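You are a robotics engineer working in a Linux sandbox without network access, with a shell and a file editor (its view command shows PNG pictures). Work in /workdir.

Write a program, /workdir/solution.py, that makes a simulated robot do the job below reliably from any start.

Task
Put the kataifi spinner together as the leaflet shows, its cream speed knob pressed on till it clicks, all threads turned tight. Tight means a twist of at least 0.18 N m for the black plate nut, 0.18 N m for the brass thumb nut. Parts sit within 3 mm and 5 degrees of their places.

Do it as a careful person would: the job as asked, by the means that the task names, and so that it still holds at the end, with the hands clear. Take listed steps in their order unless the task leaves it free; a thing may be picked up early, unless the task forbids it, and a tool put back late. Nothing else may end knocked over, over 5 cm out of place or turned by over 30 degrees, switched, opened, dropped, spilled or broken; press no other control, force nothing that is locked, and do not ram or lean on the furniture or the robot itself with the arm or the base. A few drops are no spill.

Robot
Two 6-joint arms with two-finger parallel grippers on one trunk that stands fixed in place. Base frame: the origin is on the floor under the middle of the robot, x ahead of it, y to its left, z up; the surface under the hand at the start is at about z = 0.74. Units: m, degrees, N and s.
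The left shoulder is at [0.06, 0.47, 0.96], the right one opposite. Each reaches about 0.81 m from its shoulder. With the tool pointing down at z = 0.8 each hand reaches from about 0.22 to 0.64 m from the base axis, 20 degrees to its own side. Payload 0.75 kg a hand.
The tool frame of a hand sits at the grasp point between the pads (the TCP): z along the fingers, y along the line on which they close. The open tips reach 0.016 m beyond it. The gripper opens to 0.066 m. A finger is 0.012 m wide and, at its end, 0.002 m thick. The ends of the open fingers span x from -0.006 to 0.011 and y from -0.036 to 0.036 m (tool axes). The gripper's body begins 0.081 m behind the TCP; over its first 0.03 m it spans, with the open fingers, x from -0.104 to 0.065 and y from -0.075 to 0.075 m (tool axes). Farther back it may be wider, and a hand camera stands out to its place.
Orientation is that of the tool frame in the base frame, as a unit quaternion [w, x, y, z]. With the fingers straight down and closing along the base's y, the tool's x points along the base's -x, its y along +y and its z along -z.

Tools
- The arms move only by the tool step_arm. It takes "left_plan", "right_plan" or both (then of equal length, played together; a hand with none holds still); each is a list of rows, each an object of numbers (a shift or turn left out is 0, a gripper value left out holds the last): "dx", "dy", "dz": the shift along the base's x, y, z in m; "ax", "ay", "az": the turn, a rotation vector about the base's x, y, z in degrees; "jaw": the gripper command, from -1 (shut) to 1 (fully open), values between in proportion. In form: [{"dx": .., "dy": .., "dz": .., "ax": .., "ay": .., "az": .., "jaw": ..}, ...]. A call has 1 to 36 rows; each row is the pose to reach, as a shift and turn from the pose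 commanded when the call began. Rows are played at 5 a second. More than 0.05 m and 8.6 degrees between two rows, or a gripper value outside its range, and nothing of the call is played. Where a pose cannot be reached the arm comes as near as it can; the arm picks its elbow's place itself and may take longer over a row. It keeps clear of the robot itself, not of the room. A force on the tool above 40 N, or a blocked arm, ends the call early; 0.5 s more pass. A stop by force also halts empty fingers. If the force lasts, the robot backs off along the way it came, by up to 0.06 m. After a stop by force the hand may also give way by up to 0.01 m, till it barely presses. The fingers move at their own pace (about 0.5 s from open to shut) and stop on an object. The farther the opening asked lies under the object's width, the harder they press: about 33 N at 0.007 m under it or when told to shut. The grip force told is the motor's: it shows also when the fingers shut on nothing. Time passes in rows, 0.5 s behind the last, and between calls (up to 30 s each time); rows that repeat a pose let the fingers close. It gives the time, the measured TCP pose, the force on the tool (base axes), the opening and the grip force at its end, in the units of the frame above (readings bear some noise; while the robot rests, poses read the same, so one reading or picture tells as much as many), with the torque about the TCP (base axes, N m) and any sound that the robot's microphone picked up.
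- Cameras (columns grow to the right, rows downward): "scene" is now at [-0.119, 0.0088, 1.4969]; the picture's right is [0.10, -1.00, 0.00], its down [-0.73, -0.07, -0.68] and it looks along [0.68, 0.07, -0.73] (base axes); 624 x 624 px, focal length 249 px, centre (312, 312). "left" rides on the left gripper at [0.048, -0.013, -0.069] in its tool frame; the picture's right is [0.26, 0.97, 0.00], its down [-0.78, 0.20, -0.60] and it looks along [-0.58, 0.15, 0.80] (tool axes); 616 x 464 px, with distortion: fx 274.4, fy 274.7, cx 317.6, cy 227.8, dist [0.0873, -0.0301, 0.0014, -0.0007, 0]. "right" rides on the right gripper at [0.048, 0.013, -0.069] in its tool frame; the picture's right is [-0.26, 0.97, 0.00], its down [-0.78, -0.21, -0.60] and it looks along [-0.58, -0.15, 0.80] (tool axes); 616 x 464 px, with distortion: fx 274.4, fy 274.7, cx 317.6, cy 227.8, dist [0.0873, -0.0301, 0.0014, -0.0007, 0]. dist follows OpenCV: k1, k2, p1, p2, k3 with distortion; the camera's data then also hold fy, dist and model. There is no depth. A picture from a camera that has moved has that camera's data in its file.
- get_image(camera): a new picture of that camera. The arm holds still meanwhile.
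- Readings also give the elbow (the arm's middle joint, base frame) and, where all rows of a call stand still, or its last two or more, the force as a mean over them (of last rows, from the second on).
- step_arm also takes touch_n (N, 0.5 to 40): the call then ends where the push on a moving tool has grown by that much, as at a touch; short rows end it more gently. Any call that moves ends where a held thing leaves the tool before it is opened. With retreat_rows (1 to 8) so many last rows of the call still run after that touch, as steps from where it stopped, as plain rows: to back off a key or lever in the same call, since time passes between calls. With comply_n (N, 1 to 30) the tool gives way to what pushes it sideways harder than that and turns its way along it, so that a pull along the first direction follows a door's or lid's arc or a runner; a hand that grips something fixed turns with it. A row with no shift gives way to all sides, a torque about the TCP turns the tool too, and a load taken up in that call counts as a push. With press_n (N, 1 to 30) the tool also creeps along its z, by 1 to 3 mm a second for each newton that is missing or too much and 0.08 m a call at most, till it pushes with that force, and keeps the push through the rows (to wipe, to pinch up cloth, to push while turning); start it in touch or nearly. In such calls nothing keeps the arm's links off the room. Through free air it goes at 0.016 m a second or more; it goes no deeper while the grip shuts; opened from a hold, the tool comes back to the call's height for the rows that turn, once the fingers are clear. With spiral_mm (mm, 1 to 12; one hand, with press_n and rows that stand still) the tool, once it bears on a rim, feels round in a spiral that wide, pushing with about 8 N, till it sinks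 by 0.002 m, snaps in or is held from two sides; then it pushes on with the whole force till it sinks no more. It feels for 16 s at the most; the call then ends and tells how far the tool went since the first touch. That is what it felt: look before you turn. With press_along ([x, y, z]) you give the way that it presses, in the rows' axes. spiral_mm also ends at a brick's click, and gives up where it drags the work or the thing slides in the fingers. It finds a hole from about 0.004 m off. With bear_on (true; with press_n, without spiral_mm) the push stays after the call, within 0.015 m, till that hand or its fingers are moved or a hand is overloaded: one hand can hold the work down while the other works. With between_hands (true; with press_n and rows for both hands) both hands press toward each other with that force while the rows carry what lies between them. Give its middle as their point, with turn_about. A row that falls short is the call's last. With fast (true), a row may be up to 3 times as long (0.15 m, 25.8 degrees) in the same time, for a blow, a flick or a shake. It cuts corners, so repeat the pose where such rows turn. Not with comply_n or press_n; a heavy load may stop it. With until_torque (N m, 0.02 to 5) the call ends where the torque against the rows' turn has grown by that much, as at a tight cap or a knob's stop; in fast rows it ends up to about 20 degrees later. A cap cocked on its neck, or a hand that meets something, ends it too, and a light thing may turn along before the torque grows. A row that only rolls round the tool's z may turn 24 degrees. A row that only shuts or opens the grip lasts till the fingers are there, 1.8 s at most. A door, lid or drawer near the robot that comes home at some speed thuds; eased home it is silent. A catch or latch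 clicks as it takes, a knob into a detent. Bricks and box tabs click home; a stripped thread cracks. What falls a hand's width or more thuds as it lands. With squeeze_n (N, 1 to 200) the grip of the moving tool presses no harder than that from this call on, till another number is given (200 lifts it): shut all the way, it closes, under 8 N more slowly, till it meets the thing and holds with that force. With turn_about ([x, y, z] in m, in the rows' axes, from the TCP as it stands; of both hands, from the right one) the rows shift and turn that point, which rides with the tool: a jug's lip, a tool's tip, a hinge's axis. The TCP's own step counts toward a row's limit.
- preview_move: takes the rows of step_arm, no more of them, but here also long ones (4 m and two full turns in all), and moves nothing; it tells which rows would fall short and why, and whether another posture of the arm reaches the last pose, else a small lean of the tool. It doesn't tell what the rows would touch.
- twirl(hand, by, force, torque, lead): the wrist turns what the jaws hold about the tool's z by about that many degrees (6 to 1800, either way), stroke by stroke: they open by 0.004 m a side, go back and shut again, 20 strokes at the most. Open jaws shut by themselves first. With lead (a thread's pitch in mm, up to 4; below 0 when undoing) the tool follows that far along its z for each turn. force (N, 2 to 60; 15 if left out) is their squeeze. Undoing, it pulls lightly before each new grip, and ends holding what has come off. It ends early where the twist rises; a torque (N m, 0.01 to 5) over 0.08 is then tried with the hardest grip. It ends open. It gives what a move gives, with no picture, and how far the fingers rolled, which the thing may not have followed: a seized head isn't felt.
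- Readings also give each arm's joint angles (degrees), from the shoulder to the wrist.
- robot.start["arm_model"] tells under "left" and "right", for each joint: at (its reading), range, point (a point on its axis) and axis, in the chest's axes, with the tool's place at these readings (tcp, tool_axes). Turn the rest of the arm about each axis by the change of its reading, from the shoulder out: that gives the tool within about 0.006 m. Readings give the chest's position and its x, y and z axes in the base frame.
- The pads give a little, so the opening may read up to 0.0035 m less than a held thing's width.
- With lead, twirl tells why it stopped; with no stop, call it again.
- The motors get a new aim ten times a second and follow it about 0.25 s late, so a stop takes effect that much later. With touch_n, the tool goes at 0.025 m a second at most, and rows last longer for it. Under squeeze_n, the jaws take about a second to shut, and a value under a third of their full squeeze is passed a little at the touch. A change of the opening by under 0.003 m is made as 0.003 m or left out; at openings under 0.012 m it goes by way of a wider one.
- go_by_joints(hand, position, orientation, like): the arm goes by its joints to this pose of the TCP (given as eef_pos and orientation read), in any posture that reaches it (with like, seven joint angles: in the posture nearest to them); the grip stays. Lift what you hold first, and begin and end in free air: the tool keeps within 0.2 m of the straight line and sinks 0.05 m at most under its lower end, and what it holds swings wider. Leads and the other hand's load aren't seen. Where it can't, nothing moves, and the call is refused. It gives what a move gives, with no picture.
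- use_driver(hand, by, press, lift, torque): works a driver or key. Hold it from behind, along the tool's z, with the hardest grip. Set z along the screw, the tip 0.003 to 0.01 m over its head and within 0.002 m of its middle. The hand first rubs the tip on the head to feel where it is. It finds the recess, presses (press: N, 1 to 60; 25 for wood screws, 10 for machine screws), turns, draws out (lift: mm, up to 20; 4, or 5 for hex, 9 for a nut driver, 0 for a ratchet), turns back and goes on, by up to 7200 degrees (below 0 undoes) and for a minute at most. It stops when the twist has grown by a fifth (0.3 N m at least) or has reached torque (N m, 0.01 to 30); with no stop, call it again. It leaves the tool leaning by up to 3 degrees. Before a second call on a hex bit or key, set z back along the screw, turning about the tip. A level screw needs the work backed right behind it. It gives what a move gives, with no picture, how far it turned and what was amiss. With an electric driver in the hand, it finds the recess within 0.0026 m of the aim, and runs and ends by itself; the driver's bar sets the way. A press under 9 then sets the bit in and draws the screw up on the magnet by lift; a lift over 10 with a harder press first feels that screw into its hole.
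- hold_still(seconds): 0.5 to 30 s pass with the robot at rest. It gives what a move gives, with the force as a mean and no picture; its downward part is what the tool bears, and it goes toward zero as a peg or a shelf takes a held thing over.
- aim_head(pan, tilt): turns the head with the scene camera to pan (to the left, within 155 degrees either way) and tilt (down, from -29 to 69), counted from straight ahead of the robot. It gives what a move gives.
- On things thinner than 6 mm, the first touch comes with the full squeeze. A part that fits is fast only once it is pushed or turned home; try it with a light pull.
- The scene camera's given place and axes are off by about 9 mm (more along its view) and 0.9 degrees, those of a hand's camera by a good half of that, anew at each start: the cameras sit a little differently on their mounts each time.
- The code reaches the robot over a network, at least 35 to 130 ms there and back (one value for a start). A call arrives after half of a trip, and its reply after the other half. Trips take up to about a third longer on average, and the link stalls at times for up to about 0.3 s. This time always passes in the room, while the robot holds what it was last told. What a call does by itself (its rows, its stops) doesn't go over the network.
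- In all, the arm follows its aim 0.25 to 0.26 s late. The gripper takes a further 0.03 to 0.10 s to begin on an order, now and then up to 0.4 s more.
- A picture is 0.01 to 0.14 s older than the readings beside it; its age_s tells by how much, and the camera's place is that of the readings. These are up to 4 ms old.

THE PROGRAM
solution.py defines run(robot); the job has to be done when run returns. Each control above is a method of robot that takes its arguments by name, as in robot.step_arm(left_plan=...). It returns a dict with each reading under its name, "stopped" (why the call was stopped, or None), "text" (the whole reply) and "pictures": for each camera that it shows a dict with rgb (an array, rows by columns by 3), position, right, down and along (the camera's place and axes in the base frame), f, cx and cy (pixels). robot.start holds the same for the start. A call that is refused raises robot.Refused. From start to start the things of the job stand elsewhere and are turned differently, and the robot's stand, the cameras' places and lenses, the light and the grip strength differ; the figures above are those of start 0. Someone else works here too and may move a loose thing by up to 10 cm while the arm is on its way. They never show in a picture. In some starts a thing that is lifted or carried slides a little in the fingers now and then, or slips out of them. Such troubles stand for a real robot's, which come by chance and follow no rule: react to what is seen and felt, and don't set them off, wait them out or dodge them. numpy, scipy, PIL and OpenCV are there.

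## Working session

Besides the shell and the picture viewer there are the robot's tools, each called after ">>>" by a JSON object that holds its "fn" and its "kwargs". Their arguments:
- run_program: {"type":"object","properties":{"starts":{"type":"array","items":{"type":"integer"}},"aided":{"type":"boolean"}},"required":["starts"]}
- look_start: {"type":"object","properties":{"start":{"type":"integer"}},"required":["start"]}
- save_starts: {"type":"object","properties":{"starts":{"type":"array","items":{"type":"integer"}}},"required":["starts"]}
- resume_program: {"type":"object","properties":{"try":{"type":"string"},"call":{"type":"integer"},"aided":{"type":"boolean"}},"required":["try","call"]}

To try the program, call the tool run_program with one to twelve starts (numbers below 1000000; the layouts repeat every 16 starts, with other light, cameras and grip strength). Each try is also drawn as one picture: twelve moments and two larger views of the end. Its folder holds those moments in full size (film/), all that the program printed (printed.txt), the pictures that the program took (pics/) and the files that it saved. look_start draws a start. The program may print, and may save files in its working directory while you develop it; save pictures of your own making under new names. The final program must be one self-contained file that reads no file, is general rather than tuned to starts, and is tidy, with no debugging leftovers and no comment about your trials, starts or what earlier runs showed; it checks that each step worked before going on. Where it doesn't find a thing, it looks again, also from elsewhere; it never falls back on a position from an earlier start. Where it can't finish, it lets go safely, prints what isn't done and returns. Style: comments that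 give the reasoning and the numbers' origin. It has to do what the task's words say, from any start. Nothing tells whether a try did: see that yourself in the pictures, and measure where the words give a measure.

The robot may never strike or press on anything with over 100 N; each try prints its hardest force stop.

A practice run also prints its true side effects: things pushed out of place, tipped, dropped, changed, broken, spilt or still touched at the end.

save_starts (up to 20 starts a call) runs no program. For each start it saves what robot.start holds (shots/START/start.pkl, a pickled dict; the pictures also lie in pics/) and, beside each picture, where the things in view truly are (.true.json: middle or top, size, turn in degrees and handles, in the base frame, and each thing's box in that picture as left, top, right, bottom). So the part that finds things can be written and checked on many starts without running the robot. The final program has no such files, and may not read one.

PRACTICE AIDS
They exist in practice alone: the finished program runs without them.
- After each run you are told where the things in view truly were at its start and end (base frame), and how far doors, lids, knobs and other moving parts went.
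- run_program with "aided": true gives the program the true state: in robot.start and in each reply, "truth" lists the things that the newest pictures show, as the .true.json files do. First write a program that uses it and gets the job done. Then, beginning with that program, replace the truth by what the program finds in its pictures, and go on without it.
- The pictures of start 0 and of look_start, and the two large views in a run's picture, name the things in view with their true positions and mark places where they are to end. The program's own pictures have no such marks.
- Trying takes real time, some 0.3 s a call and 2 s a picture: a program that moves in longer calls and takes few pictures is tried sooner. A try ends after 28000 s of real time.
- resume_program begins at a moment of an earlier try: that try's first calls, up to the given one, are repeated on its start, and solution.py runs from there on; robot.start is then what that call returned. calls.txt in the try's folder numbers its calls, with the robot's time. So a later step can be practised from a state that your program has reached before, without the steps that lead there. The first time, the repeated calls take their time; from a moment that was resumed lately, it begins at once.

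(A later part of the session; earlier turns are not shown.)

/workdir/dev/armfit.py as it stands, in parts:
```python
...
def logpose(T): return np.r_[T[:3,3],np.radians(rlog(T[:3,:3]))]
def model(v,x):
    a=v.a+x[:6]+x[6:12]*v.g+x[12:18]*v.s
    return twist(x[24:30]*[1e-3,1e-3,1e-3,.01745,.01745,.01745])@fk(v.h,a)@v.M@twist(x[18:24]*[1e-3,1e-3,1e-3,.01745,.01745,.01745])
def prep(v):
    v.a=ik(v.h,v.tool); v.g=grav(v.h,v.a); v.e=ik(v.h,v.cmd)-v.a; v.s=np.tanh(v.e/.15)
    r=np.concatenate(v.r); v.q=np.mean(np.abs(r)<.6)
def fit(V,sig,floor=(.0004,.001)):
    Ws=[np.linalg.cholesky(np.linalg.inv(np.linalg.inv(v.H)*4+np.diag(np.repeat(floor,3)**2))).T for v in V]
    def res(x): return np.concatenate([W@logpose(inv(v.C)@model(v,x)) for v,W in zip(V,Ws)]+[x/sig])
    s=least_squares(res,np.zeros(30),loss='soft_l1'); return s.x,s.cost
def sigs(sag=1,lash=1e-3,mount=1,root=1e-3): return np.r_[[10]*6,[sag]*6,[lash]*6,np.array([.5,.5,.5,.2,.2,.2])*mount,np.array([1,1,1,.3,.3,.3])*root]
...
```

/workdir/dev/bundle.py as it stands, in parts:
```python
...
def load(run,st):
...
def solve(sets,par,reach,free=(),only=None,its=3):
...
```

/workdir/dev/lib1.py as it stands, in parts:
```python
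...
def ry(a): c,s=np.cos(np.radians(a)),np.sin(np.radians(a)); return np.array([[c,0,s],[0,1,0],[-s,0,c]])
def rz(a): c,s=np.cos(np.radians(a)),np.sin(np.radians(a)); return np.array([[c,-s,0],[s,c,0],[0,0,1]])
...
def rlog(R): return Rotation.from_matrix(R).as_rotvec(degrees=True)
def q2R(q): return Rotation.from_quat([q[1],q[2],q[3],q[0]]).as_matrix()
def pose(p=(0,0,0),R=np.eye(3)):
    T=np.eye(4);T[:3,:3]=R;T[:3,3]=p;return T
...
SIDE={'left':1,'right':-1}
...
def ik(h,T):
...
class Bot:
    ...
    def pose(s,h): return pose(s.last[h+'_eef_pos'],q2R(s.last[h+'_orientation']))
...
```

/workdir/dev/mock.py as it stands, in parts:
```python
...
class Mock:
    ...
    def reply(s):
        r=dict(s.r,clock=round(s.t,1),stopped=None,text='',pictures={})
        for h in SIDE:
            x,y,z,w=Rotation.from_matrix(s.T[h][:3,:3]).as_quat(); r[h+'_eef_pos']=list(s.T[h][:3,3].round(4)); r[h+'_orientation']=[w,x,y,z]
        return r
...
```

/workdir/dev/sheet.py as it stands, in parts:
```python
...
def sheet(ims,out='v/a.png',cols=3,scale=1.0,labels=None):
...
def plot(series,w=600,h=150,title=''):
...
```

>>> {"fn": "run_program", "kwargs": {"starts": [10], "aided": true}}

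```text
start 10: the program ran to its end; ended at 101 s after 116 calls; force stops 0; side effects: none; picture: runs/009_start10/film.png
truly, at the start (base frame, m): spinner base middle [0.517, 0.005, 0.815], turned -88.0 degrees; black drive hub middle [0.329, 0.188, 0.747], turned -94.0 degrees; copper hot plate middle [0.571, 0.349, 0.751], turned -173.0 degrees; spacer sleeve middle [0.317, 0.433, 0.771], turned -178.0 degrees; spacer sleeve middle [0.38, 0.251, 0.771], turned -109.0 degrees; brass nozzle middle [0.383, 0.192, 0.746], turned 180.0 degrees; brass nozzle middle [0.364, 0.379, 0.746], turned -21.0 degrees; brass nozzle middle [0.34, -0.159, 0.746], turned 52.0 degrees; brass nozzle middle [0.291, 0.123, 0.745], turned 121.0 degrees; brass nozzle middle [0.373, -0.022, 0.745], turned -14.0 degrees; brass nozzle middle [0.288, -0.084, 0.746], turned -171.0 degrees; nozzle bar middle [0.495, -0.225, 0.745], turned 0.0 degrees; white batter hopper middle [0.594, -0.303, 0.768], turned 2.0 degrees; hopper lid middle [0.526, -0.45, 0.754], turned -50.0 degrees; black plate nut middle [0.327, 0.282, 0.749], turned -71.0 degrees; brass thumb nut middle [0.386, -0.323, 0.752], turned -55.0 degrees
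truly, at the end (base frame, m): spinner base middle [0.517, 0.005, 0.815], turned -88.0 degrees; black drive hub middle [0.329, 0.188, 0.747], turned -94.0 degrees; copper hot plate middle [0.571, 0.349, 0.751], turned -173.0 degrees; spacer sleeve middle [0.317, 0.433, 0.771], turned -178.0 degrees; spacer sleeve middle [0.38, 0.251, 0.771], turned -109.0 degrees; brass nozzle middle [0.383, 0.192, 0.746], turned 180.0 degrees; brass nozzle middle [0.364, 0.379, 0.746], turned -21.0 degrees; brass nozzle middle [0.34, -0.159, 0.746], turned 52.0 degrees; brass nozzle middle [0.291, 0.123, 0.745], turned 121.0 degrees; brass nozzle middle [0.373, -0.022, 0.745], turned -14.0 degrees; brass nozzle middle [0.288, -0.084, 0.746], turned -171.0 degrees; nozzle bar middle [0.495, -0.225, 0.745], turned 0.0 degrees; white batter hopper middle [0.594, -0.303, 0.768], turned 2.0 degrees; hopper lid middle [0.526, -0.45, 0.754], turned -50.0 degrees; black plate nut middle [0.327, 0.282, 0.749], turned -71.0 degrees; brass thumb nut middle [0.386, -0.323, 0.752], turned -55.0 degrees
```

```bash
cd /workdir/dev; cat > t.py <<'E'
from armfit import *
from sheet import *
L=pickle.load(open('runs/009_start10/log.pkl','rb'))[1:]
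h='left'; E=[];D=[];F=[]
for n,kw,r,c in L:
    T=pose(r[h+'_eef_pos'],q2R(r[h+'_orientation'])); E.append(ik(h,T)-ik(h,c[h])); D.append(np.r_[(T-c[h])[:3,3]*1e3,rlog(T[:3,:3]@c[h][:3,:3].T)]); F.append(r[h+'_force']+r[h+'_torque'])
E,D,F=map(np.array,(E,D,F)); t=np.arange(len(E))
sheet([plot([(t,A[:,k+j]) for j in range(3)],w=700,h=220,title=n) for A,n in((E,'joint'),(D,'cart'),(F,'force')) for k in(0,3)],cols=2)
print(np.diff([l[2]['clock'] for l in L]).round(1))
E
python t.py
```

```text
[0.8 0.7 0.8 0.8 0.8 0.8 0.8 0.7 0.8 0.8 0.8 0.8 0.8 0.7 0.8 0.8 0.8 0.8 0.7 0.8 1.6 1.6 1.5 1.6 1.6 1.6 1.6 1.6 1.5 1.6 0.8 0.8 0.8 0.8 0.8 0.7 0.8 0.8 0.8 0.8 0.7 0.8
 0.8 0.8 0.8 0.7 0.8 0.8 0.8 0.7 1.1 1.1 1.1 1.  1.2 0.8 0.7 0.8 0.8 0.8 0.8 0.8 0.7 0.8 0.8 0.8 0.8 0.7 0.8 0.8 0.8 0.7 0.8 0.8 0.8 0.8 0.8 0.9 0.8 0.7 0.8 0.8 0.8 0.7
 0.9 0.7 0.8 0.8 0.8 0.7 0.8 0.9 0.8 0.8 0.7 0.8 0.8 0.8 0.8 0.7 0.8 0.8 0.8 0.7 0.8 0.8 0.8 0.8 0.7 0.8 0.8 0.8 0.8 0.7 0.8]
```

View /workdir/v/a.png

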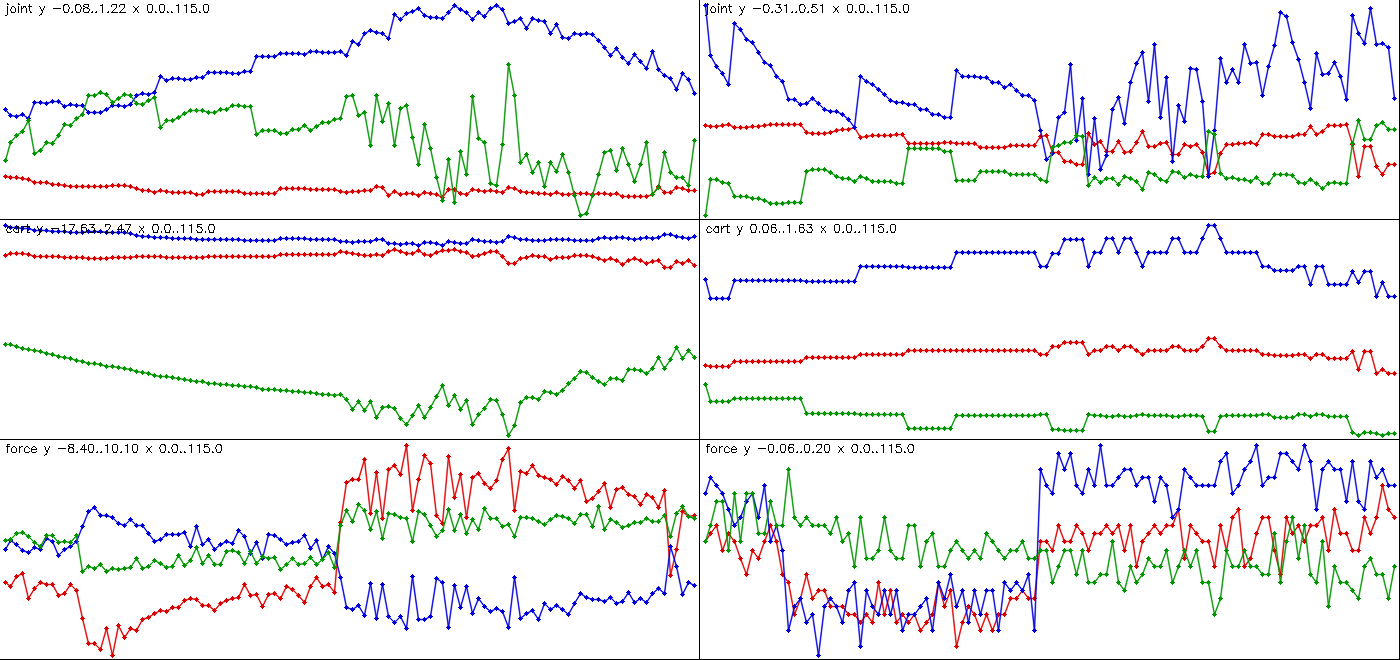

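```bash
cd /workdir/dev; cat > t.py <<'E'
from armfit import *
from sheet import *
def joints(r,h):
    s=SIDE[h]; q=np.array(r[h+'_joint angles']); return np.array([-s*q[0],q[1],q[3],-s*q[4],q[5],-s*q[6]])
def fk2(h,a,p):
    R=rz(a[0])@ry(a[1]); e=np.array([p[0],p[1]*SIDE[h],p[2]])+R@[p[3],0,p[4]]
    R=R@ry(a[2]); w=e+p[5]*R[:,2]; R=R@rz(a[3])@ry(a[4])@rz(a[5])
    return e,w+R@[p[7],p[8],p[6]],R
D=[]
for run in('005_start0','005_start5','008_start2'):
    L=pickle.load(open(f'runs/{run}/log.pkl','rb'))
    for n,kw,r,c in L:
        if n=='step_arm':
            for h in SIDE:
                if h+'_plan' in kw: D.append((h,joints(r,h),r[h+'_elbow'],r[h+'_eef_pos'],q2R(r[h+'_orientation'])))
def res(p):
    o=[]
    for h,a,e,t,R in D:
        E,T,Q=fk2(h,a+p[9:15],p); o.append(np.r_[(E-e)*1e3/.15,(T-t)*1e3/.35,rlog(Q@R.T)/.06])
    return np.concatenate(o)
p=np.r_[.06,.47,.96,.06,.3,.3,.1997,0,0,np.zeros(6)]; print(res(p).reshape(-1,9).std(0).round(2))
s=least_squares(res,p); print((s.x[:9]*1e3).round(2),s.x[9:].round(3),s.fun.reshape(-1,9).std(0).round(2))
print(pickle.load(open('shots/0/start.pkl','rb'))['arm_model']['left'])
p=s.x
def best(r,h):
    a0=joints(r,h); R=q2R(r[h+'_orientation'])
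    def f(a):
        E,T,Q=fk2(h,a,p); return np.r_[(E-r[h+'_elbow'])*1e4,(T-r[h+'_eef_pos'])*1e4,rlog(Q@R.T)/.11,(a-a0)/.1]
    s=least_squares(f,a0); return s.x,np.abs(s.fun).max()
L=pickle.load(open('runs/009_start10/log.pkl','rb'))[1:]
h='left'; B=[best(r,h) for n,kw,r,c in L]; print(np.round([b[1] for b in B],1)); A=np.array([b[0] for b in B]); C=np.array([ik(h,c[h]) for n,kw,r,c in L]); t=np.arange(len(A))[50:]
sheet([plot([(t,C[50:,j]),(t,A[50:,j])],w=700,h=260,title=str(j)) for j in (1,2,4)]+[plot([(t,(A-C)[50:,j]) for j in (1,2,4)],w=700,h=260)],cols=2)
E
python t.py
```

```text
[2.18 2.46 2.25 0.66 0.91 1.1  1.06 1.27 1.22]
[ 60.   470.02 960.09  55.92 300.67 299.88 199.86  -0.03   0.  ] [ 0.002  0.704 -0.709  0.004 -0.015  0.   ] [2.12 2.13 2.11 0.63 0.77 0.95 1.04 1.26 1.22]
{'at': [51.54, 15.66, 0.0, 82.63, 0.08, 82.96, 51.33], 'range': [[-175.0, 175.0], [-104.0, 70.0], [0.0, 0.0], [2.0, 178.0], [-175.0, 175.0], [-105.0, 126.0], [-175.0, 175.0]], 'point': [[0.06, 0.47, -0.048], [0.06, 0.47, 0.0], [0.06, 0.47, 0.0], [0.146, 0.3617, 0.2728], [0.2691, 0.2067, 0.2439], [0.3307, 0.1293, 0.2295], [0.3291, 0.131, 0.1248]], 'axis': [[0.0, 0.0, -1.0], [0.783, 0.622, 0.0], [0.0, 0.0, 0.0], [0.783, 0.622, 0.0], [-0.6155, 0.7748, 0.1442], [0.7829, 0.6222, -0.0014], [0.0148, -0.0163, 0.9998]], 'slides': [False, False, False, False, False, False, False], 'tcp': [0.3278, 0.1325, 0.0298], 'tool_axes': [[-0.9999, 0.0025, 0.014], [0.0027, 0.9999, 0.0163], [-0.014, 0.0163, -0.9998]]}
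[6.4 6.4 6.4 6.4 7.  7.  6.9 7.  6.  6.1 6.1 6.1 6.1 6.1 6.1 6.1 6.1 6.2 5.2 5.2 5.3 6.2 7.3 7.4 7.4 6.5 6.5 6.5 6.5 6.5 6.5 6.5 6.6 5.6 5.7 6.5 6.5 6.5 6.5 6.5 6.5 6.5
 6.5 6.6 6.6 6.6 6.6 6.6 6.6 6.6 6.6 6.6 6.9 6.8 6.8 6.6 6.6 6.7 7.  6.6 6.6 7.1 6.6 6.6 6.6 6.7 6.6 6.6 6.6 6.7 6.5 6.5 6.5 6.5 6.5 6.6 6.5 6.5 6.5 6.5 6.4 6.5 6.6 6.5
 6.4 6.4 5.9 5.9 6.  6.  5.9 5.9 5.9 5.9 5.8 5.9 5.9 5.9 6.  5.9 5.9 5.9 5.9 5.9 5.9 6.  6.  5.9 6.  6.  6.6 6.4 6.4 6.6 6.6 6.5]
```

```bash
cd /workdir/dev; sed -i 's/^p=s.x/p=np.r_[.06,.47,.96,.06,.3,.3,.1997,0,0,np.zeros(6)]/; s/(E-r\[h+._elbow.\])\*1e4/(E-r[h+"_elbow"])*1e3/' t.py; sed -i 's/^s=least_squares(res,p); print.*/s=least_squares(lambda x:res(np.r_[x[:3],.06,x[3:],np.zeros(6)]),np.r_[p[:3],p[4:9]]); print(s.x*1e3)/; /arm_model/d' t.py; python t.py
```

```text
[2.18 2.46 2.25 0.66 0.91 1.1  1.06 1.27 1.22]
[ 59.72443644 470.11929096 960.27196277 299.88578257 299.91275882 199.85173694  -0.04642363   0.0292822 ]
[0.7 0.7 0.7 0.8 0.6 0.7 0.3 0.4 0.9 0.7 0.8 0.7 0.5 0.5 0.8 0.7 0.8 0.8 1.1 1.  1.  0.9 0.9 0.9 1.2 1.4 0.6 0.7 0.7 0.8 0.9 0.9 1.  1.2 1.  1.  1.1 1.1 1.1 1.1 1.1 1.1
 0.8 0.8 0.8 0.8 0.6 0.6 0.6 0.6 0.6 0.7 0.9 0.9 0.9 0.8 0.9 1.1 0.9 1.1 0.9 1.  0.7 0.9 1.3 0.7 0.8 0.7 0.7 0.8 0.7 0.7 0.8 1.1 0.7 0.6 0.7 0.8 0.9 0.7 0.8 0.6 0.7 0.7
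 1.1 0.9 1.  1.1 0.7 0.9 0.8 1.1 0.9 1.2 1.2 1.1 1.3 1.1 0.8 0.9 1.1 1.4 0.9 1.1 1.2 0.8 1.  1.1 0.8 0.8 1.2 1.  1.  0.5 0.4 0.8]
```

View /workdir/v/a.png

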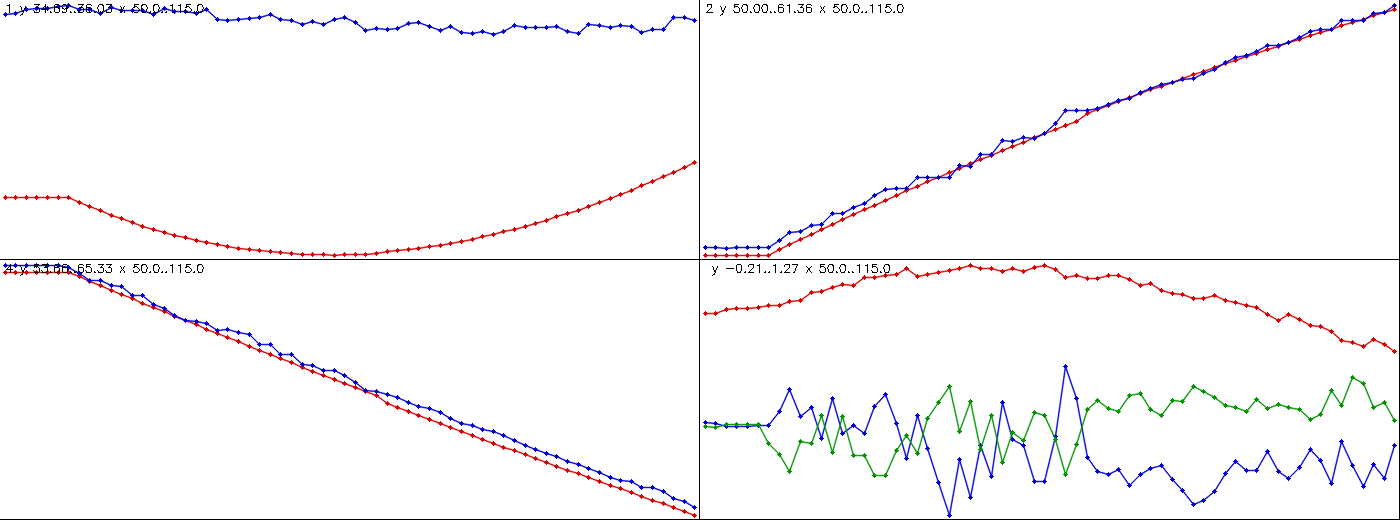

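```bash
cd /workdir; mkdir -p src
cat > src/a_math.py <<'E'
import cv2
import numpy as np
from scipy.optimize import least_squares
from scipy.spatial import ConvexHull
from scipy.spatial.transform import Rotation

cv2.setNumThreads(1)

# ----------------------------------------------------------------------------
# Poses. Lengths are in metres and angles in degrees; a pose is a 4 x 4 matrix.
# ----------------------------------------------------------------------------

MM = 0.001
X, Y, Z = np.eye(3)


def unit(v):
    return v / (np.linalg.norm(v, axis=-1, keepdims=True) + 1e-15)


def norm(v):
    return np.linalg.norm(v, axis=-1)


def turn(vector):
    """The rotation matrix of a rotation vector."""
    return cv2.Rodrigues(np.radians(np.asarray(vector, float)))[0]


def turn_vector(R):
    return Rotation.from_matrix(R).as_rotvec(degrees=True)


def pose(p=(0, 0, 0), R=np.eye(3)):
    T = np.eye(4)
    T[:3, :3], T[:3, 3] = R, p
    return T


def spin(vector):
    return pose(R=turn(vector))


def nudge(x):
    """The pose of a small change: a shift and a rotation vector in radians."""
    return pose(x[:3], turn(np.degrees(x[3:])))


def change(T):
    """The inverse of nudge."""
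    return np.r_[T[:3, 3], np.radians(turn_vector(T[:3, :3]))]


def inv(T):
    return pose(-T[:3, :3].T @ T[:3, 3], T[:3, :3].T)


def apply(T, points):
    return np.asarray(points) @ T[:3, :3].T + T[:3, 3]


def raised(T, height):
    return pose(height * Z) @ T


def flat(x, y, z, yaw=0.0):
    return pose([x, y, z], turn(yaw * Z))


def yaw_of(T):
    return np.degrees(np.arctan2(T[1, 0], T[0, 0]))


def angle(u, v):
    return np.degrees(np.arccos(np.clip(unit(u) @ unit(v), -1, 1)))


def wrap(a, period=360):
    return (a + period / 2) % period - period / 2


def sigmoid(x):
    return 1 / (1 + np.exp(-np.clip(x, -30, 30)))

E
cat > src/b_arm.py <<'E'

# ----------------------------------------------------------------------------
# The arms. The link lengths are those of robot.start["arm_model"]. The six
# joints here are: waist, shoulder, elbow, forearm roll, wrist pitch, hand roll.
# ----------------------------------------------------------------------------

SIDE = {"left": 1, "right": -1}
UPPER_ARM = np.array([0.06, 0, 0.3])
FOREARM = 0.3
HAND = 0.1998
FULL_OPENING = 0.066

# The joints' ranges, less room for the reading errors. The elbow stays bent and
# the wrist pitched, because a straight joint loses a direction of movement.
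JOINT_LOW = np.array([-100, -70, 32, -160, 16, -163])
JOINT_HIGH = np.array([100, 65, 160, 160, 116, 163])

# A joint starts to move once its command leads it by FRICTION degrees, and it
# hangs SAG degrees under its command for each N m of weight that it bears.
FRICTION = np.array([0.25, 0.6, 0.55, 0.15, 0.15, 0.15])
SAG = np.array([0, 0.115, 0.125, 0.3, 0.3, 0])


def shoulder(hand):
    return np.array([0.06, 0.47 * SIDE[hand], 0.96])


def chain(hand, q):
    """A point on each joint's axis, the axes, and the tool's pose."""
    R, axes = np.eye(3), []
    for k, (a, axis) in enumerate(zip(q, (Z, Y, Y, Z, Y, Z))):
        axes.append(R @ axis)
        R = R @ turn(a * axis)
        if k == 1:
            elbow = shoulder(hand) + R @ UPPER_ARM
    wrist = elbow + FOREARM * axes[3]
    points = [shoulder(hand)] * 2 + [elbow] + [wrist] * 3
    return np.array(points), np.array(axes), pose(wrist + HAND * R[:, 2], R)


def forward(hand, q):
    return chain(hand, q)[2]


def jacobian(hand, q):
    """The tool's shift (m) and turn (radians) for one degree of each joint."""
    points, axes, T = chain(hand, q)
    return np.radians(np.r_[np.cross(axes, T[:3, 3] - points).T, axes.T])


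def inverse(hand, T):
    """The joints for one tool pose or a stack of them; NaN where out of reach."""
    w = T[..., :3, 3] - HAND * T[..., :3, 2] - shoulder(hand)
    upper, crook = norm(UPPER_ARM), np.arctan2(UPPER_ARM[0], UPPER_ARM[2])
    with np.errstate(invalid="ignore"):
        bend = np.arccos((norm(w) ** 2 - upper**2 - FOREARM**2) / (2 * upper * FOREARM))
    waist = np.arctan2(w[..., 1], w[..., 0])
    pitch = np.arctan2(norm(w[..., :2]), w[..., 2])
    pitch -= np.arctan2(FOREARM * np.sin(bend), upper + FOREARM * np.cos(bend))
    c, s, cp, sp = np.cos(waist), np.sin(waist), np.cos(pitch + bend), np.sin(pitch + bend)
    rows = [[c * cp, s * cp, -sp], [-s, c, 0 * c], [c * sp, s * sp, cp]]
    M = np.stack([np.stack(r, -1) for r in rows], -2) @ T[..., :3, :3]
    wrist = [np.arctan2(M[..., 1, 2], M[..., 0, 2]), np.arccos(np.clip(M[..., 2, 2], -1, 1)),
             np.arctan2(M[..., 2, 1], -M[..., 2, 0])]
    return np.degrees(np.stack([waist, pitch - crook, bend + crook] + wrist, -1))


def weight_torques(hand, q):
    """The torque of the links' weight on each joint; the masses (kg) are estimates."""
    points, axes, T = chain(hand, q)
    _, base, elbow, wrist = points[:4]
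    masses = [(0.8, base + 0.7 * (elbow - base), 2), (0.87, elbow + 0.55 * (wrist - elbow), 3),
              (1.1, wrist + 0.09 * T[:3, 2], 5)]
    torque = np.zeros(6)
    for mass, centre, n in masses:
        torque[:n] += (np.cross(centre - points[:n], -9.81 * mass * Z) * axes[:n]).sum(1)
    return torque


class Trouble(Exception):
    """A step did not work as planned."""


class Arm:
    """Moves one arm. Its methods speak of true joints: the readings plus the offsets."""

    def __init__(self, link, hand):
        self.link, self.hand = link, hand
        self.offsets = np.zeros(6)
        self.edges = np.array([-FRICTION, FRICTION])  # the lead needed to go down, up
        self.command = None  # the commanded pose, where it is known
        self.signs = np.array([-SIDE[hand], 1, 1, -SIDE[hand], 1, -SIDE[hand]])

    def reading(self, name):
        return self.link.readings[f"{self.hand}_{name}"]

    def read_joints(self, T=None):
        """The joint readings, refined by the tool's pose, which is told more finely."""
        q = self.signs * np.array(self.reading("joint angles"))[[0, 1, 3, 4, 5, 6]]
        if T is None:
            R = Rotation.from_quat(np.roll(self.reading("orientation"), -1)).as_matrix()
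            T = pose(self.reading("eef_pos"), R)
        F = forward(self.hand, q)
        miss = np.r_[T[:3, 3] - F[:3, 3], np.radians(turn_vector(T[:3, :3] @ F[:3, :3].T))]
        weight = 1 / np.repeat([0.05 * MM, np.radians(0.035)], 3)
        J = jacobian(self.hand, q) * weight[:, None]
        return q + np.linalg.solve(J.T @ J + np.eye(6) / 0.05**2, J.T @ (miss * weight))

    @property
    def joints(self):
        return self.read_joints() + self.offsets

    @property
    def tool(self):
        return forward(self.hand, self.joints)

    @property
    def opening(self):
        return self.reading("opening")

    def aim_for(self, q, way):
        """The joint command that brings the arm to q, coming from q - way."""
        share = np.clip(way / 0.06, -1, 1) / 2 + 0.5
        lead = self.edges[0] * (1 - share) + self.edges[1] * share
        return q - self.offsets - SAG * weight_torques(self.hand, q) + lead

    def send(self, aim):
        """One short move by go_by_joints, which is absolute and steadier than rows."""
        T = forward(self.hand, aim)
        quaternion = np.roll(Rotation.from_matrix(T[:3, :3]).as_quat(), 1)
        reply = self.link.call("go_by_joints", hand=self.hand, position=T[:3, 3].tolist(),
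                               orientation=quaternion.tolist(),
                               like=np.insert(aim * self.signs, 2, 0).tolist())
        self.command = None if reply["stopped"] else T
        return reply

    def step(self, q, learn=True):
        """A short move to q. In free air, what it misses by corrects the next one."""
        way = q - self.joints
        reply = self.send(self.aim_for(q, way))
        if learn:
            miss = np.clip(q - self.joints, -0.5, 0.5) * (np.abs(way) > 0.04)
            self.edges += miss * np.where([way < 0, way > 0], 0.8, 0.4)
        return reply

E
cat > dev/build.sh <<'E'
#!/bin/bash
# usage: dev/build.sh [extra files]  -> solution.py
cd /workdir; cat src/[a-z]_*.py "$@" > solution.py
E
chmod +x dev/build.sh
cat > /tmp/x.py <<'E'

import pickle
class Link:
    def __init__(s,robot): s.robot=robot; s.readings=robot.start; s.log=[]
    def call(s,name,**kw):
        r=getattr(s.robot,name)(**kw)
        if 'left_eef_pos' in r: s.readings=r
        if r['stopped']: print(r['stopped'])
        return r
def run(robot):
    L=Link(robot); A=Arm(L,'left'); log=[]; rng=np.random.default_rng(0)
    def st(T,tag,learn=True):
        q=inverse('left',T); q0=A.joints; way=q-q0; aim=A.aim_for(q,way); A.step(q,learn)
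        log.append((tag,q,q0,aim,A.joints,change(T@inv(T)),(A.tool-T)[:3,3]*1e3,turn_vector(A.tool[:3,:3]@T[:3,:3].T),A.edges.copy(),L.readings['left_force'],L.readings['clock']))
    try:
        for k,a in enumerate(([-30,35,50,0,65,0.],[-35,48,33,30,30,-20],[-10,0,110,10,60,40])):
            T=forward('left',a); T[2,3]=max(T[2,3],.96)
            st(T,(k,'come'),False)
            for rep in range(2):
                T=pose(rng.normal(0,.003,3))@T
                for i in range(4): st(T,(k,'hold'))
                for i in range(6): T=raised(T,-.003); st(T,(k,'down'))
                T=raised(T,.018)
        L.call('step_arm',left_plan=[{'jaw':-1}])
        T=pose([.47,.62,.85],np.diag([-1.,1,-1])@turn([0,0,0])); st(raised(T,.1),(9,'come'),False); st(T,(9,'come'),False); T=raised(T,-.07)
        for i in range(16): T=raised(T,-.003); st(T,(9,'press'),i<3)
        st(raised(T,.1),(9,'come'),False)
    finally: pickle.dump(log,open('log.pkl','wb'))
E
dev/build.sh /tmp/x.py
python - <<'E'
import re
s=open('/workdir/dev/mock.py').read()
s=s.replace("r[h+'_orientation']=[w,x,y,z]","r[h+'_orientation']=[w,x,y,z]; a=ik(h,s.T[h]); g=SIDE[h]; r[h+'_joint angles']=list(np.insert(a*[-g,1,1,-g,1,-g],2,0).round(1))")
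open('/workdir/dev/mock.py','w').write(s)
E
python dev/mock.py
```

```text
sim time 123.8
```

>>> {"fn": "run_program", "kwargs": {"starts": [10], "aided": true}}

```text
start 10: the program ran to its end; ended at 72 s after 83 calls; force stops 2, the hardest at 42 N; side effects: none; picture: runs/010_start10/film.png
truly, at the start (base frame, m): spinner base middle [0.517, 0.005, 0.815], turned -88.0 degrees; black drive hub middle [0.329, 0.188, 0.747], turned -94.0 degrees; copper hot plate middle [0.571, 0.349, 0.751], turned -173.0 degrees; spacer sleeve middle [0.317, 0.433, 0.771], turned -178.0 degrees; spacer sleeve middle [0.38, 0.251, 0.771], turned -109.0 degrees; brass nozzle middle [0.383, 0.192, 0.746], turned 180.0 degrees; brass nozzle middle [0.364, 0.379, 0.746], turned -21.0 degrees; brass nozzle middle [0.34, -0.159, 0.746], turned 52.0 degrees; brass nozzle middle [0.291, 0.123, 0.745], turned 121.0 degrees; brass nozzle middle [0.373, -0.022, 0.745], turned -14.0 degrees; brass nozzle middle [0.288, -0.084, 0.746], turned -171.0 degrees; nozzle bar middle [0.495, -0.225, 0.745], turned 0.0 degrees; white batter hopper middle [0.594, -0.303, 0.768], turned 2.0 degrees; hopper lid middle [0.526, -0.45, 0.754], turned -50.0 degrees; black plate nut middle [0.327, 0.282, 0.749], turned -71.0 degrees; brass thumb nut middle [0.386, -0.323, 0.752], turned -55.0 degrees
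truly, at the end (base frame, m): spinner base middle [0.517, 0.005, 0.815], turned -88.0 degrees; black drive hub middle [0.329, 0.188, 0.747], turned -94.0 degrees; copper hot plate middle [0.571, 0.349, 0.751], turned -173.0 degrees; spacer sleeve middle [0.317, 0.433, 0.771], turned -178.0 degrees; spacer sleeve middle [0.38, 0.251, 0.771], turned -109.0 degrees; brass nozzle middle [0.383, 0.192, 0.746], turned 180.0 degrees; brass nozzle middle [0.364, 0.379, 0.746], turned -21.0 degrees; brass nozzle middle [0.34, -0.159, 0.746], turned 52.0 degrees; brass nozzle middle [0.291, 0.123, 0.745], turned 121.0 degrees; brass nozzle middle [0.373, -0.022, 0.745], turned -14.0 degrees; brass nozzle middle [0.288, -0.084, 0.746], turned -171.0 degrees; nozzle bar middle [0.495, -0.225, 0.745], turned 0.0 degrees; white batter hopper middle [0.594, -0.303, 0.768], turned 2.0 degrees; hopper lid middle [0.526, -0.45, 0.754], turned -50.0 degrees; black plate nut middle [0.327, 0.282, 0.749], turned -71.0 degrees; brass thumb nut middle [0.386, -0.323, 0.752], turned -55.0 degrees
stopped (left hand): the force on the tool passed its limit at 40 N (the readings are from after the stop); the commanded pose is now the measured one
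stopped (left hand): the force on the tool passed its limit at 42 N (the readings are from after the stop); the commanded pose is now the measured one
```

```bash
cd /workdir/dev; cat > t.py <<'E'
import pickle,numpy as np,sys
np.set_printoptions(suppress=True,linewidth=200,precision=2,sign=' ',floatmode='fixed')
L=pickle.load(open(sys.argv[1]+'/log.pkl','rb'))
for i,(tag,q,q0,aim,q1,_,dp,dr,ed,f,t) in enumerate(L):
    if tag[0]==9: print(tag[1][0],dp.round(1),f)
    else: print(tag[1][0],'way',(q-q0)[[0,1,2,4]],'miss',(q-q1)[[0,1,2,4]],'dp',dp.round(1))
print(ed)
E
python t.py runs/010_start10
```

```text
c way [ 31.97   7.46  -0.57 -38.27] miss [-0.40 -0.12  0.51 -0.46] dp [ 2.30  3.90  1.50]
h way [-0.41  0.09 -0.22  0.07] miss [-0.09 -0.12  0.58 -0.64] dp [ 0.20  1.00  1.60]
h way [-0.09 -0.12  0.58 -0.64] miss [ 0.00 -0.28  0.14 -0.08] dp [ 0.60  0.20 -2.20]
h way [ 0.00 -0.28  0.14 -0.08] miss [ 0.01 -0.25  0.10 -0.10] dp [ 0.40  0.30 -2.20]
h way [ 0.01 -0.25  0.10 -0.10] miss [ 0.01  0.11 -0.48  0.39] dp [-0.10  0.30 -1.50]
d way [ 0.01  0.03  0.23 -0.25] miss [ 0.00  0.07 -0.66  0.57] dp [-0.30 -0.30 -2.90]
d way [ 0.00 -0.00  0.04 -0.06] miss [-0.00 -0.02  0.02 -0.23] dp [-0.50  0.40 -0.50]
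d way [-0.00 -0.08  0.70 -0.85] miss [ 0.00 -0.02  0.58 -0.52] dp [ 0.20  0.30  2.90]
d way [ 0.00 -0.07  1.24 -1.13] miss [ 0.01  0.01 -0.05  0.23] dp [-0.20 -1.40  0.10]
d way [ 0.01 -0.03  0.59 -0.37] miss [ 0.00  0.04 -0.02  0.13] dp [ 0.20 -0.30  0.60]
d way [ 0.00  0.01  0.61 -0.47] miss [ 0.01  0.04  0.12 -0.28] dp [-0.50  0.20  0.70]
h way [-0.12  0.74 -4.76  3.89] miss [-0.00  0.35 -0.32  0.41] dp [ 0.50  0.90  2.30]
h way [-0.00  0.35 -0.32  0.41] miss [ 0.01 -0.00  0.29  0.07] dp [ 0.90 -0.30  2.10]
h way [ 0.01 -0.00  0.29  0.07] miss [ 0.02 -0.06  0.37 -0.72] dp [-1.20  0.40  0.70]
h way [ 0.02 -0.06  0.37 -0.72] miss [-0.01 -0.09  0.05 -0.34] dp [-0.90  0.10 -1.10]
d way [-0.01 -0.18  0.79 -0.98] miss [-0.00 -0.01 -0.39  0.39] dp [-0.10 -0.50 -2.20]
d way [-0.00 -0.09  0.32 -0.24] miss [-0.01  0.03 -0.05  0.04] dp [-0.30 -0.40  0.10]
d way [-0.01 -0.04  0.65 -0.59] miss [ 0.01 -0.03  0.21 -0.18] dp [-0.00 -0.10  0.80]
d way [ 0.01 -0.08  0.88 -0.79] miss [-0.02 -0.05  0.33 -0.46] dp [-0.40  0.20  1.00]
d way [-0.02 -0.10  0.99 -1.07] miss [ 0.01 -0.05 -0.15  0.21] dp [ 0.50  0.40 -1.30]
d way [ 0.01 -0.09  0.49 -0.39] miss [-0.02 -0.08  0.04 -0.02] dp [ 0.40  0.50 -0.50]
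c way [ -4.87  12.74 -19.50 -32.29] miss [ 0.22 -0.06  0.43 -0.44] dp [-2.00 -2.70  0.80]
h way [ 0.68  0.58 -0.38 -0.52] miss [-0.00  0.25 -0.18  0.57] dp [-0.80 -1.40  2.90]
h way [-0.00  0.25 -0.18  0.57] miss [-0.08  0.14 -0.12  0.47] dp [ 0.10 -0.20  1.90]
h way [-0.08  0.14 -0.12  0.47] miss [-0.02 -0.34  0.44 -0.41] dp [ 1.00  0.90 -1.60]
h way [-0.02 -0.34  0.44 -0.41] miss [ 0.04 -0.23 -0.14 -0.30] dp [ 0.30  0.20 -4.80]
d way [ 0.04 -0.47  0.89 -0.98] miss [ 0.04 -0.10  0.33 -0.71] dp [-0.40  0.40 -0.80]
d way [ 0.04 -0.31  1.30 -1.37] miss [ 0.04  0.25 -0.61  0.49] dp [-0.70 -0.80 -0.30]
d way [ 0.04  0.07  0.30 -0.14] miss [ 0.01  0.10 -0.17  0.17] dp [-0.30 -0.30  0.30]
d way [ 0.01 -0.06  0.70 -0.44] miss [ 0.01 -0.07  0.22 -0.04] dp [ 0.10 -0.20  0.80]
d way [ 0.01 -0.20  1.05 -0.63] miss [ 0.02  0.07 -0.43  0.34] dp [-0.10 -0.20 -1.40]
d way [ 0.02 -0.04  0.36 -0.23] miss [ 0.01 -0.00  0.31 -0.33] dp [-0.30 -0.10  1.30]
h way [-0.36  0.01 -3.19  2.84] miss [ 0.05 -0.12  0.17  0.14] dp [ 0.20 -0.70  0.50]
h way [ 0.05 -0.12  0.17  0.14] miss [ 0.10 -0.06 -0.03 -0.19] dp [-0.70 -1.00 -1.70]
h way [ 0.10 -0.06 -0.03 -0.19] miss [ 0.04  0.03  0.01  0.05] dp [-0.20 -0.30  0.80]
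h way [ 0.04  0.03  0.01  0.05] miss [ 0.02  0.02 -0.27  0.21] dp [-0.20 -0.60 -1.40]
d way [ 0.02 -0.17  0.67 -0.44] miss [ 0.03 -0.11  0.21 -0.26] dp [-0.50 -0.80 -0.90]
d way [ 0.03 -0.28  1.11 -0.88] miss [ 0.01 -0.00 -0.16 -0.06] dp [ 0.10  0.40 -1.30]
d way [ 0.01 -0.15  0.69 -0.66] miss [ 0.00 -0.12  0.26 -0.33] dp [ 0.40  0.60 -0.10]
d way [ 0.00 -0.25  1.08 -0.90] miss [ 0.00  0.03 -0.06  0.17] dp [-0.30 -0.70  0.10]
d way [ 0.00 -0.08  0.72 -0.39] miss [ 0.01  0.15 -0.24  0.17] dp [-0.70 -0.60  0.10]
d way [ 0.01  0.06  0.51 -0.37] miss [-0.02  0.06 -0.56  0.75] dp [ 0.10 -0.60 -1.40]
c way [ 24.89 -46.71  70.30  34.95] miss [ 0.02  0.47  0.18  0.17] dp [ 1.60  0.50  4.40]
h way [-0.30 -0.48  2.09 -0.72] miss [-0.06  0.42  0.28 -0.36] dp [ 0.20  0.20  4.00]
h way [-0.06  0.42  0.28 -0.36] miss [ 0.01 -0.29 -0.12  0.18] dp [ 0.20  0.90 -2.30]
h way [ 0.01 -0.29 -0.12  0.18] miss [-0.01  0.08 -0.13 -0.14] dp [-1.10  0.50 -0.20]
h way [-0.01  0.08 -0.13 -0.14] miss [-0.02 -0.01 -0.11  0.42] dp [ 0.80 -0.20 -0.50]
d way [-0.02  0.19  0.26 -0.15] miss [-0.00 -0.17  0.26 -0.30] dp [ 0.20 -0.50  0.00]
d way [-0.00  0.04  0.62 -0.86] miss [ 0.01 -0.03 -0.24  0.25] dp [-0.50 -0.10 -1.30]
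d way [ 0.01  0.19  0.11 -0.32] miss [-0.01 -0.10  0.10 -0.21] dp [-0.10  0.40 -0.20]
d way [-0.01  0.12  0.45 -0.77] miss [ 0.01 -0.05  0.06 -0.22] dp [-0.30  0.60 -0.00]
d way [ 0.01  0.18  0.41 -0.79] miss [-0.02  0.09 -0.18  0.42] dp [ 0.30 -0.60 -0.30]
d way [-0.02  0.32  0.16 -0.15] miss [-0.02 -0.04  0.04 -0.15] dp [-0.50 -0.50 -0.30]
h way [-0.36 -1.63 -1.57  3.05] miss [-0.20  0.37 -0.21  0.36] dp [ 0.20  1.10  1.40]
h way [-0.20  0.37 -0.21  0.36] miss [ 0.00  0.08  0.11  0.08] dp [ 0.90  0.10  1.20]
h way [ 0.00  0.08  0.11  0.08] miss [ 0.06 -0.18  0.03 -0.16] dp [-0.30  0.40 -1.00]
h way [ 0.06 -0.18  0.03 -0.16] miss [ 0.03  0.08  0.02 -0.09] dp [-0.20  0.00  0.60]
d way [ 0.03  0.29  0.38 -0.66] miss [ 0.06 -0.00 -0.00 -0.06] dp [-0.20 -0.00 -0.00]
d way [ 0.06  0.21  0.36 -0.63] miss [-0.05 -0.05  0.15 -0.05] dp [ 0.40 -0.60  0.30]
d way [-0.05  0.17  0.50 -0.61] miss [-0.03 -0.05  0.04 -0.09] dp [-0.20 -0.10 -0.20]
d way [-0.03  0.18  0.39 -0.66] miss [-0.02  0.05  0.05 -0.23] dp [-0.60 -0.00  0.40]
d way [-0.02  0.28  0.39 -0.79] miss [-0.09  0.03 -0.02  0.24] dp [ 0.80  0.60  0.30]
d way [-0.09  0.27  0.31 -0.33] miss [ 0.12  0.07 -0.34  0.41] dp [-0.40 -0.30 -1.00]
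c [-1.70  2.40 -0.20] [-10.9, -3.9, -1.2]
c [ 0.20  0.90  2.10] [0.8, 1.8, 4.1]
p [ 0.10  0.30  1.80] [2.0, 1.1, 3.4]
p [ 0.00  0.20 -0.00] [2.0, 0.9, 3.5]
p [ 0.40 -0.50  0.00] [1.7, 0.1, 4.6]
p [-0.80  0.90 -0.10] [-8.9, -3.1, 2.9]
p [-0.10  0.30  0.30] [-7.7, -3.9, 2.9]
p [ 0.40  0.70  1.00] [-3.8, -0.9, 3.4]
p [ 1.30  1.40  1.50] [-0.9, 0.2, 3.8]
p [ 0.80  0.90  0.50] [-0.2, 0.4, 4.8]
p [ 0.90  1.00  3.30] [-1.5, 0.2, 9.0]
p [ 1.00  1.10  6.20] [-8.2, -2.5, 14.1]
p [ 1.10  1.20  9.00] [-15.9, -5.3, 21.2]
p [  1.20   1.20  11.90] [-12.0, -4.6, 26.0]
p [  1.30   1.20  14.80] [-17.5, -5.4, 29.9]
p [  1.30   1.20  17.70] [-15.4, -7.7, 32.3]
p [  1.20   3.70  21.50] [-3.0, 0.4, 1.6]
p [  1.30   3.80  24.30] [-2.6, 0.1, 1.4]
c [-0.70  1.00 -2.10] [0.0, 0.2, -5.3]
[[-0.33 -0.56 -0.26  0.15 -0.34 -0.40]
 [ 0.32  0.51  0.61  0.35 -0.04  0.25]]
```

```bash
cd /workdir
cd dev; ls /tmp/b2.pkl; cat > t.py <<'E'
from armfit import *
sets,par=pickle.load(open('/tmp/b2.pkl','rb'))
for V,obj in sets:
    for v in V: prep(v)
    for h in SIDE:
        G=[v for v in V if v.h==h and v.q>.72 and v.n>100]; x,c=fit(G,sigs(.1)); x0,c0=fit(G,sigs(1e-4))
        print(h,len(G),round(c,1),round(c0,1),x[:6].round(1),x[6:12].round(3),x[18:24].round(2))
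import json,glob
for st in range(16):
    T={}
    for f in glob.glob(f'shots/{st}/pics/*.true.json'):
        for t in json.load(open(f))['things']: T[(t['name'],tuple(t['centre']))]=t
    b=[t for t in T.values() if t['name']=='spinner base'][0]; x,y=b['centre'][:2]
    print(st,x,y,b['yaw'],b['foot_top_z'][0],'D',round(np.hypot(x-.06,y-.47),3),round(np.hypot(x-.06,y+.47),3),[(t['name'][:5],*t['centre'][:2]) for t in T.values() if t['name'] in('copper hot plate','cream speed knob')])
print({t['name']:t['size'] for t in T.values()})
E
python t.py
```

```text
/tmp/b2.pkl
left 21 56.7 77.7 [-0.9  1.1 -1.3  2.8  1.4 -0.1] [-0.    -0.049  0.076 -0.047 -0.003  0.008] [-0.02  0.39 -0.75  0.06 -0.05 -0.04]
right 22 211.4 225.1 [-1.1  1.6 -1.3  1.2  3.6 -2.9] [ 0.    -0.07  -0.068 -0.196  0.061  0.003] [-1.46 -0.36 -0.63 -0.06 -0.06  0.04]
left 22 120.1 140.0 [ 0.3 -1.3  0.7 -2.1 -0.9 -4.7] [0.    0.053 0.009 0.173 0.029 0.004] [ 0.18 -0.78 -0.47 -0.02 -0.04 -0.06]
right 20 200.0 237.4 [-2.2 -2.4  1.4  7.  -1.3  1.8] [ 0.     0.088 -0.005  0.71   0.013  0.006] [-0.26 -1.01  0.15 -0.11  0.05  0.09]
left 21 62.2 75.0 [-0.  -0.3 -0.  -0.2  0.2 -0.6] [-0.     0.011 -0.044  0.383 -0.002  0.003] [ 0.22 -0.53 -0.86 -0.06 -0.08 -0.1 ]
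right 23 22.0 23.3 [ 0.8  0.1 -0.3 -2.3  0.4  0.9] [-0.     0.011 -0.    -0.022 -0.001  0.004] [ 0.13 -0.13 -0.97  0.01  0.02 -0.  ]
0 0.529 0.078 -91.0 0.74 D 0.611 0.721 [('coppe', 0.605, 0.478)]
1 0.511 0.096 -88.0 0.74 D 0.586 0.724 [('coppe', 0.652, 0.469)]
2 0.505 0.1 -90.0 0.74 D 0.579 0.723 [('coppe', 0.576, 0.459)]
3 0.527 -0.105 -87.0 0.74 D 0.741 0.593 [('coppe', 0.531, 0.204)]
4 0.524 0.031 -96.0 0.74 D 0.639 0.683 [('coppe', 0.569, 0.379)]
5 0.48 -0.021 86.0 0.74 D 0.646 0.615 [('coppe', 0.553, 0.318)]
6 0.52 -0.14 -94.0 0.74 D 0.764 0.566 [('coppe', 0.602, 0.24)]
7 0.51 -0.124 -90.0 0.74 D 0.745 0.568 [('coppe', 0.566, 0.262)]
8 0.507 0.074 -89.0 0.74 D 0.597 0.704 [('coppe', 0.637, 0.47)]
9 0.529 0.081 -88.0 0.74 D 0.609 0.724 [('coppe', 0.546, 0.478)]
10 0.517 0.005 -88.0 0.74 D 0.652 0.659 [('coppe', 0.571, 0.349)]
11 0.528 -0.111 -92.0 0.74 D 0.746 0.59 [('coppe', 0.588, 0.275)]
12 0.529 -0.113 -94.0 0.74 D 0.748 0.589 [('coppe', 0.539, 0.196)]
13 0.471 -0.05 -88.0 0.74 D 0.663 0.588 [('coppe', 0.576, 0.305)]
14 0.505 0.05 -90.0 0.74 D 0.612 0.684 [('coppe', 0.538, 0.39)]
15 0.532 0.004 91.0 0.74 D 0.663 0.669 [('coppe', 0.587, 0.388)]
{'spinner base': [0.32, 0.21, 0.151], 'black drive hub': [0.044, 0.044, 0.014], 'copper hot plate': [0.21, 0.21, 0.022], 'spacer sleeve': [0.022, 0.022, 0.062], 'brass nozzle': [0.014, 0.014, 0.048], 'nozzle bar': [0.31, 0.04, 0.01], 'white batter hopper': [0.31, 0.052, 0.056], 'hopper lid': [0.2, 0.052, 0.028], 'black plate nut': [0.03, 0.03, 0.018], 'brass thumb nut': [0.027, 0.027, 0.024]}
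```

```bash
cd /workdir/dev; cat > t.py <<'E'
from armfit import *
sets,par=pickle.load(open('/tmp/b2.pkl','rb'))
for V,obj in sets:
    for v in V: prep(v)
    for h in SIDE:
        G=[v for v in V if v.h==h and v.q>.72 and v.n>100]; out=[]
        for v in G: v.g=(v.a-[0,20,70,0,70,0])/50
        x,c=fit(G,sigs(.3)); x2,c2=fit(G,sigs(1e-4,root=3)); x3,c3=fit(G,sigs(.3,root=3))
        print(h,round(c,1),round(c2,1),round(c3,1),x[:6].round(1),x[6:12].round(2),'root',x2[24:].round(1))
        R=np.array([logpose(model(v,x3)@inv(v.M)@inv(pose(model(v,x3)[:3,3]))@pose(model(v,x3)[:3,3])@v.M@inv(v.C)@pose(v.C[:3,3]))for v in G])
        R=np.array([np.r_[(model(v,x3)-v.C)[:3,3]*1e3,rlog(model(v,x3)[:3,:3]@v.C[:3,:3].T)] for v in G]); print('    res',np.median(np.abs(R),0).round(2),np.abs(R).max(0).round(1))
E
python t.py
```

```text
left 53.6 15.1 12.4 [-0.9  0.7 -1.   2.8  1.4 -0.1] [-0.06 -0.16  0.16  0.05  0.13 -0.01] root [-0.5 -0.7 -0.5  0.2  0.3  0.3]
    res [0.18 0.17 0.19 0.04 0.02 0.03] [2.2 1.3 1.5 0.2 0.1 0.2]
right 204.8 33.3 29.3 [-0.9  1.1 -1.8  1.2  3.5 -2.9] [-0.24 -0.21  0.18  0.15 -0.01 -0.04] root [ 1.1 -2.2  1.7  0.1  0.2  0.7]
    res [0.2  0.22 0.23 0.02 0.04 0.02] [1.  4.3 0.6 0.1 0.1 0.1]
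left 104.8 15.6 14.4 [ 0.6 -1.   0.7 -2.1 -0.7 -4.7] [ 0.33  0.13 -0.22 -0.17 -0.23  0.03] root [-0.7  0.1  1.9 -0.2  0.1  0.7]
    res [0.26 0.17 0.21 0.02 0.04 0.03] [1.  0.5 1.2 0.1 0.2 0.1]
right 174.2 39.0 35.4 [-2.7 -1.9  1.5  7.  -1.1  1.9] [ 0.57  0.32 -0.31 -0.61 -0.36 -0.01] root [-1.1 -0.2  2.2  0.2  0.3 -1.6]
    res [0.18 0.24 0.23 0.03 0.05 0.05] [2.1 1.  1.  0.1 0.1 0.4]
left 58.7 25.5 22.4 [ 0.1 -0.3 -0.3 -0.2  0.3 -0.6] [ 0.17  0.15  0.05 -0.3  -0.02  0.02] root [-1.1 -0.4  0.5  0.1  0.6  1.4]
    res [0.26 0.39 0.41 0.06 0.05 0.02] [1.9 0.9 1.1 0.2 0.2 0.1]
right 18.1 14.3 11.1 [ 0.7  0.2 -0.4 -2.3  0.5  0.9] [0.12 0.2  0.13 0.03 0.07 0.02] root [ 0.1 -0.8  0.3 -0.1 -0.1  0. ]
    res [0.22 0.19 0.18 0.02 0.04 0.02] [1.  0.6 1.1 0.1 0.2 0.2]
```

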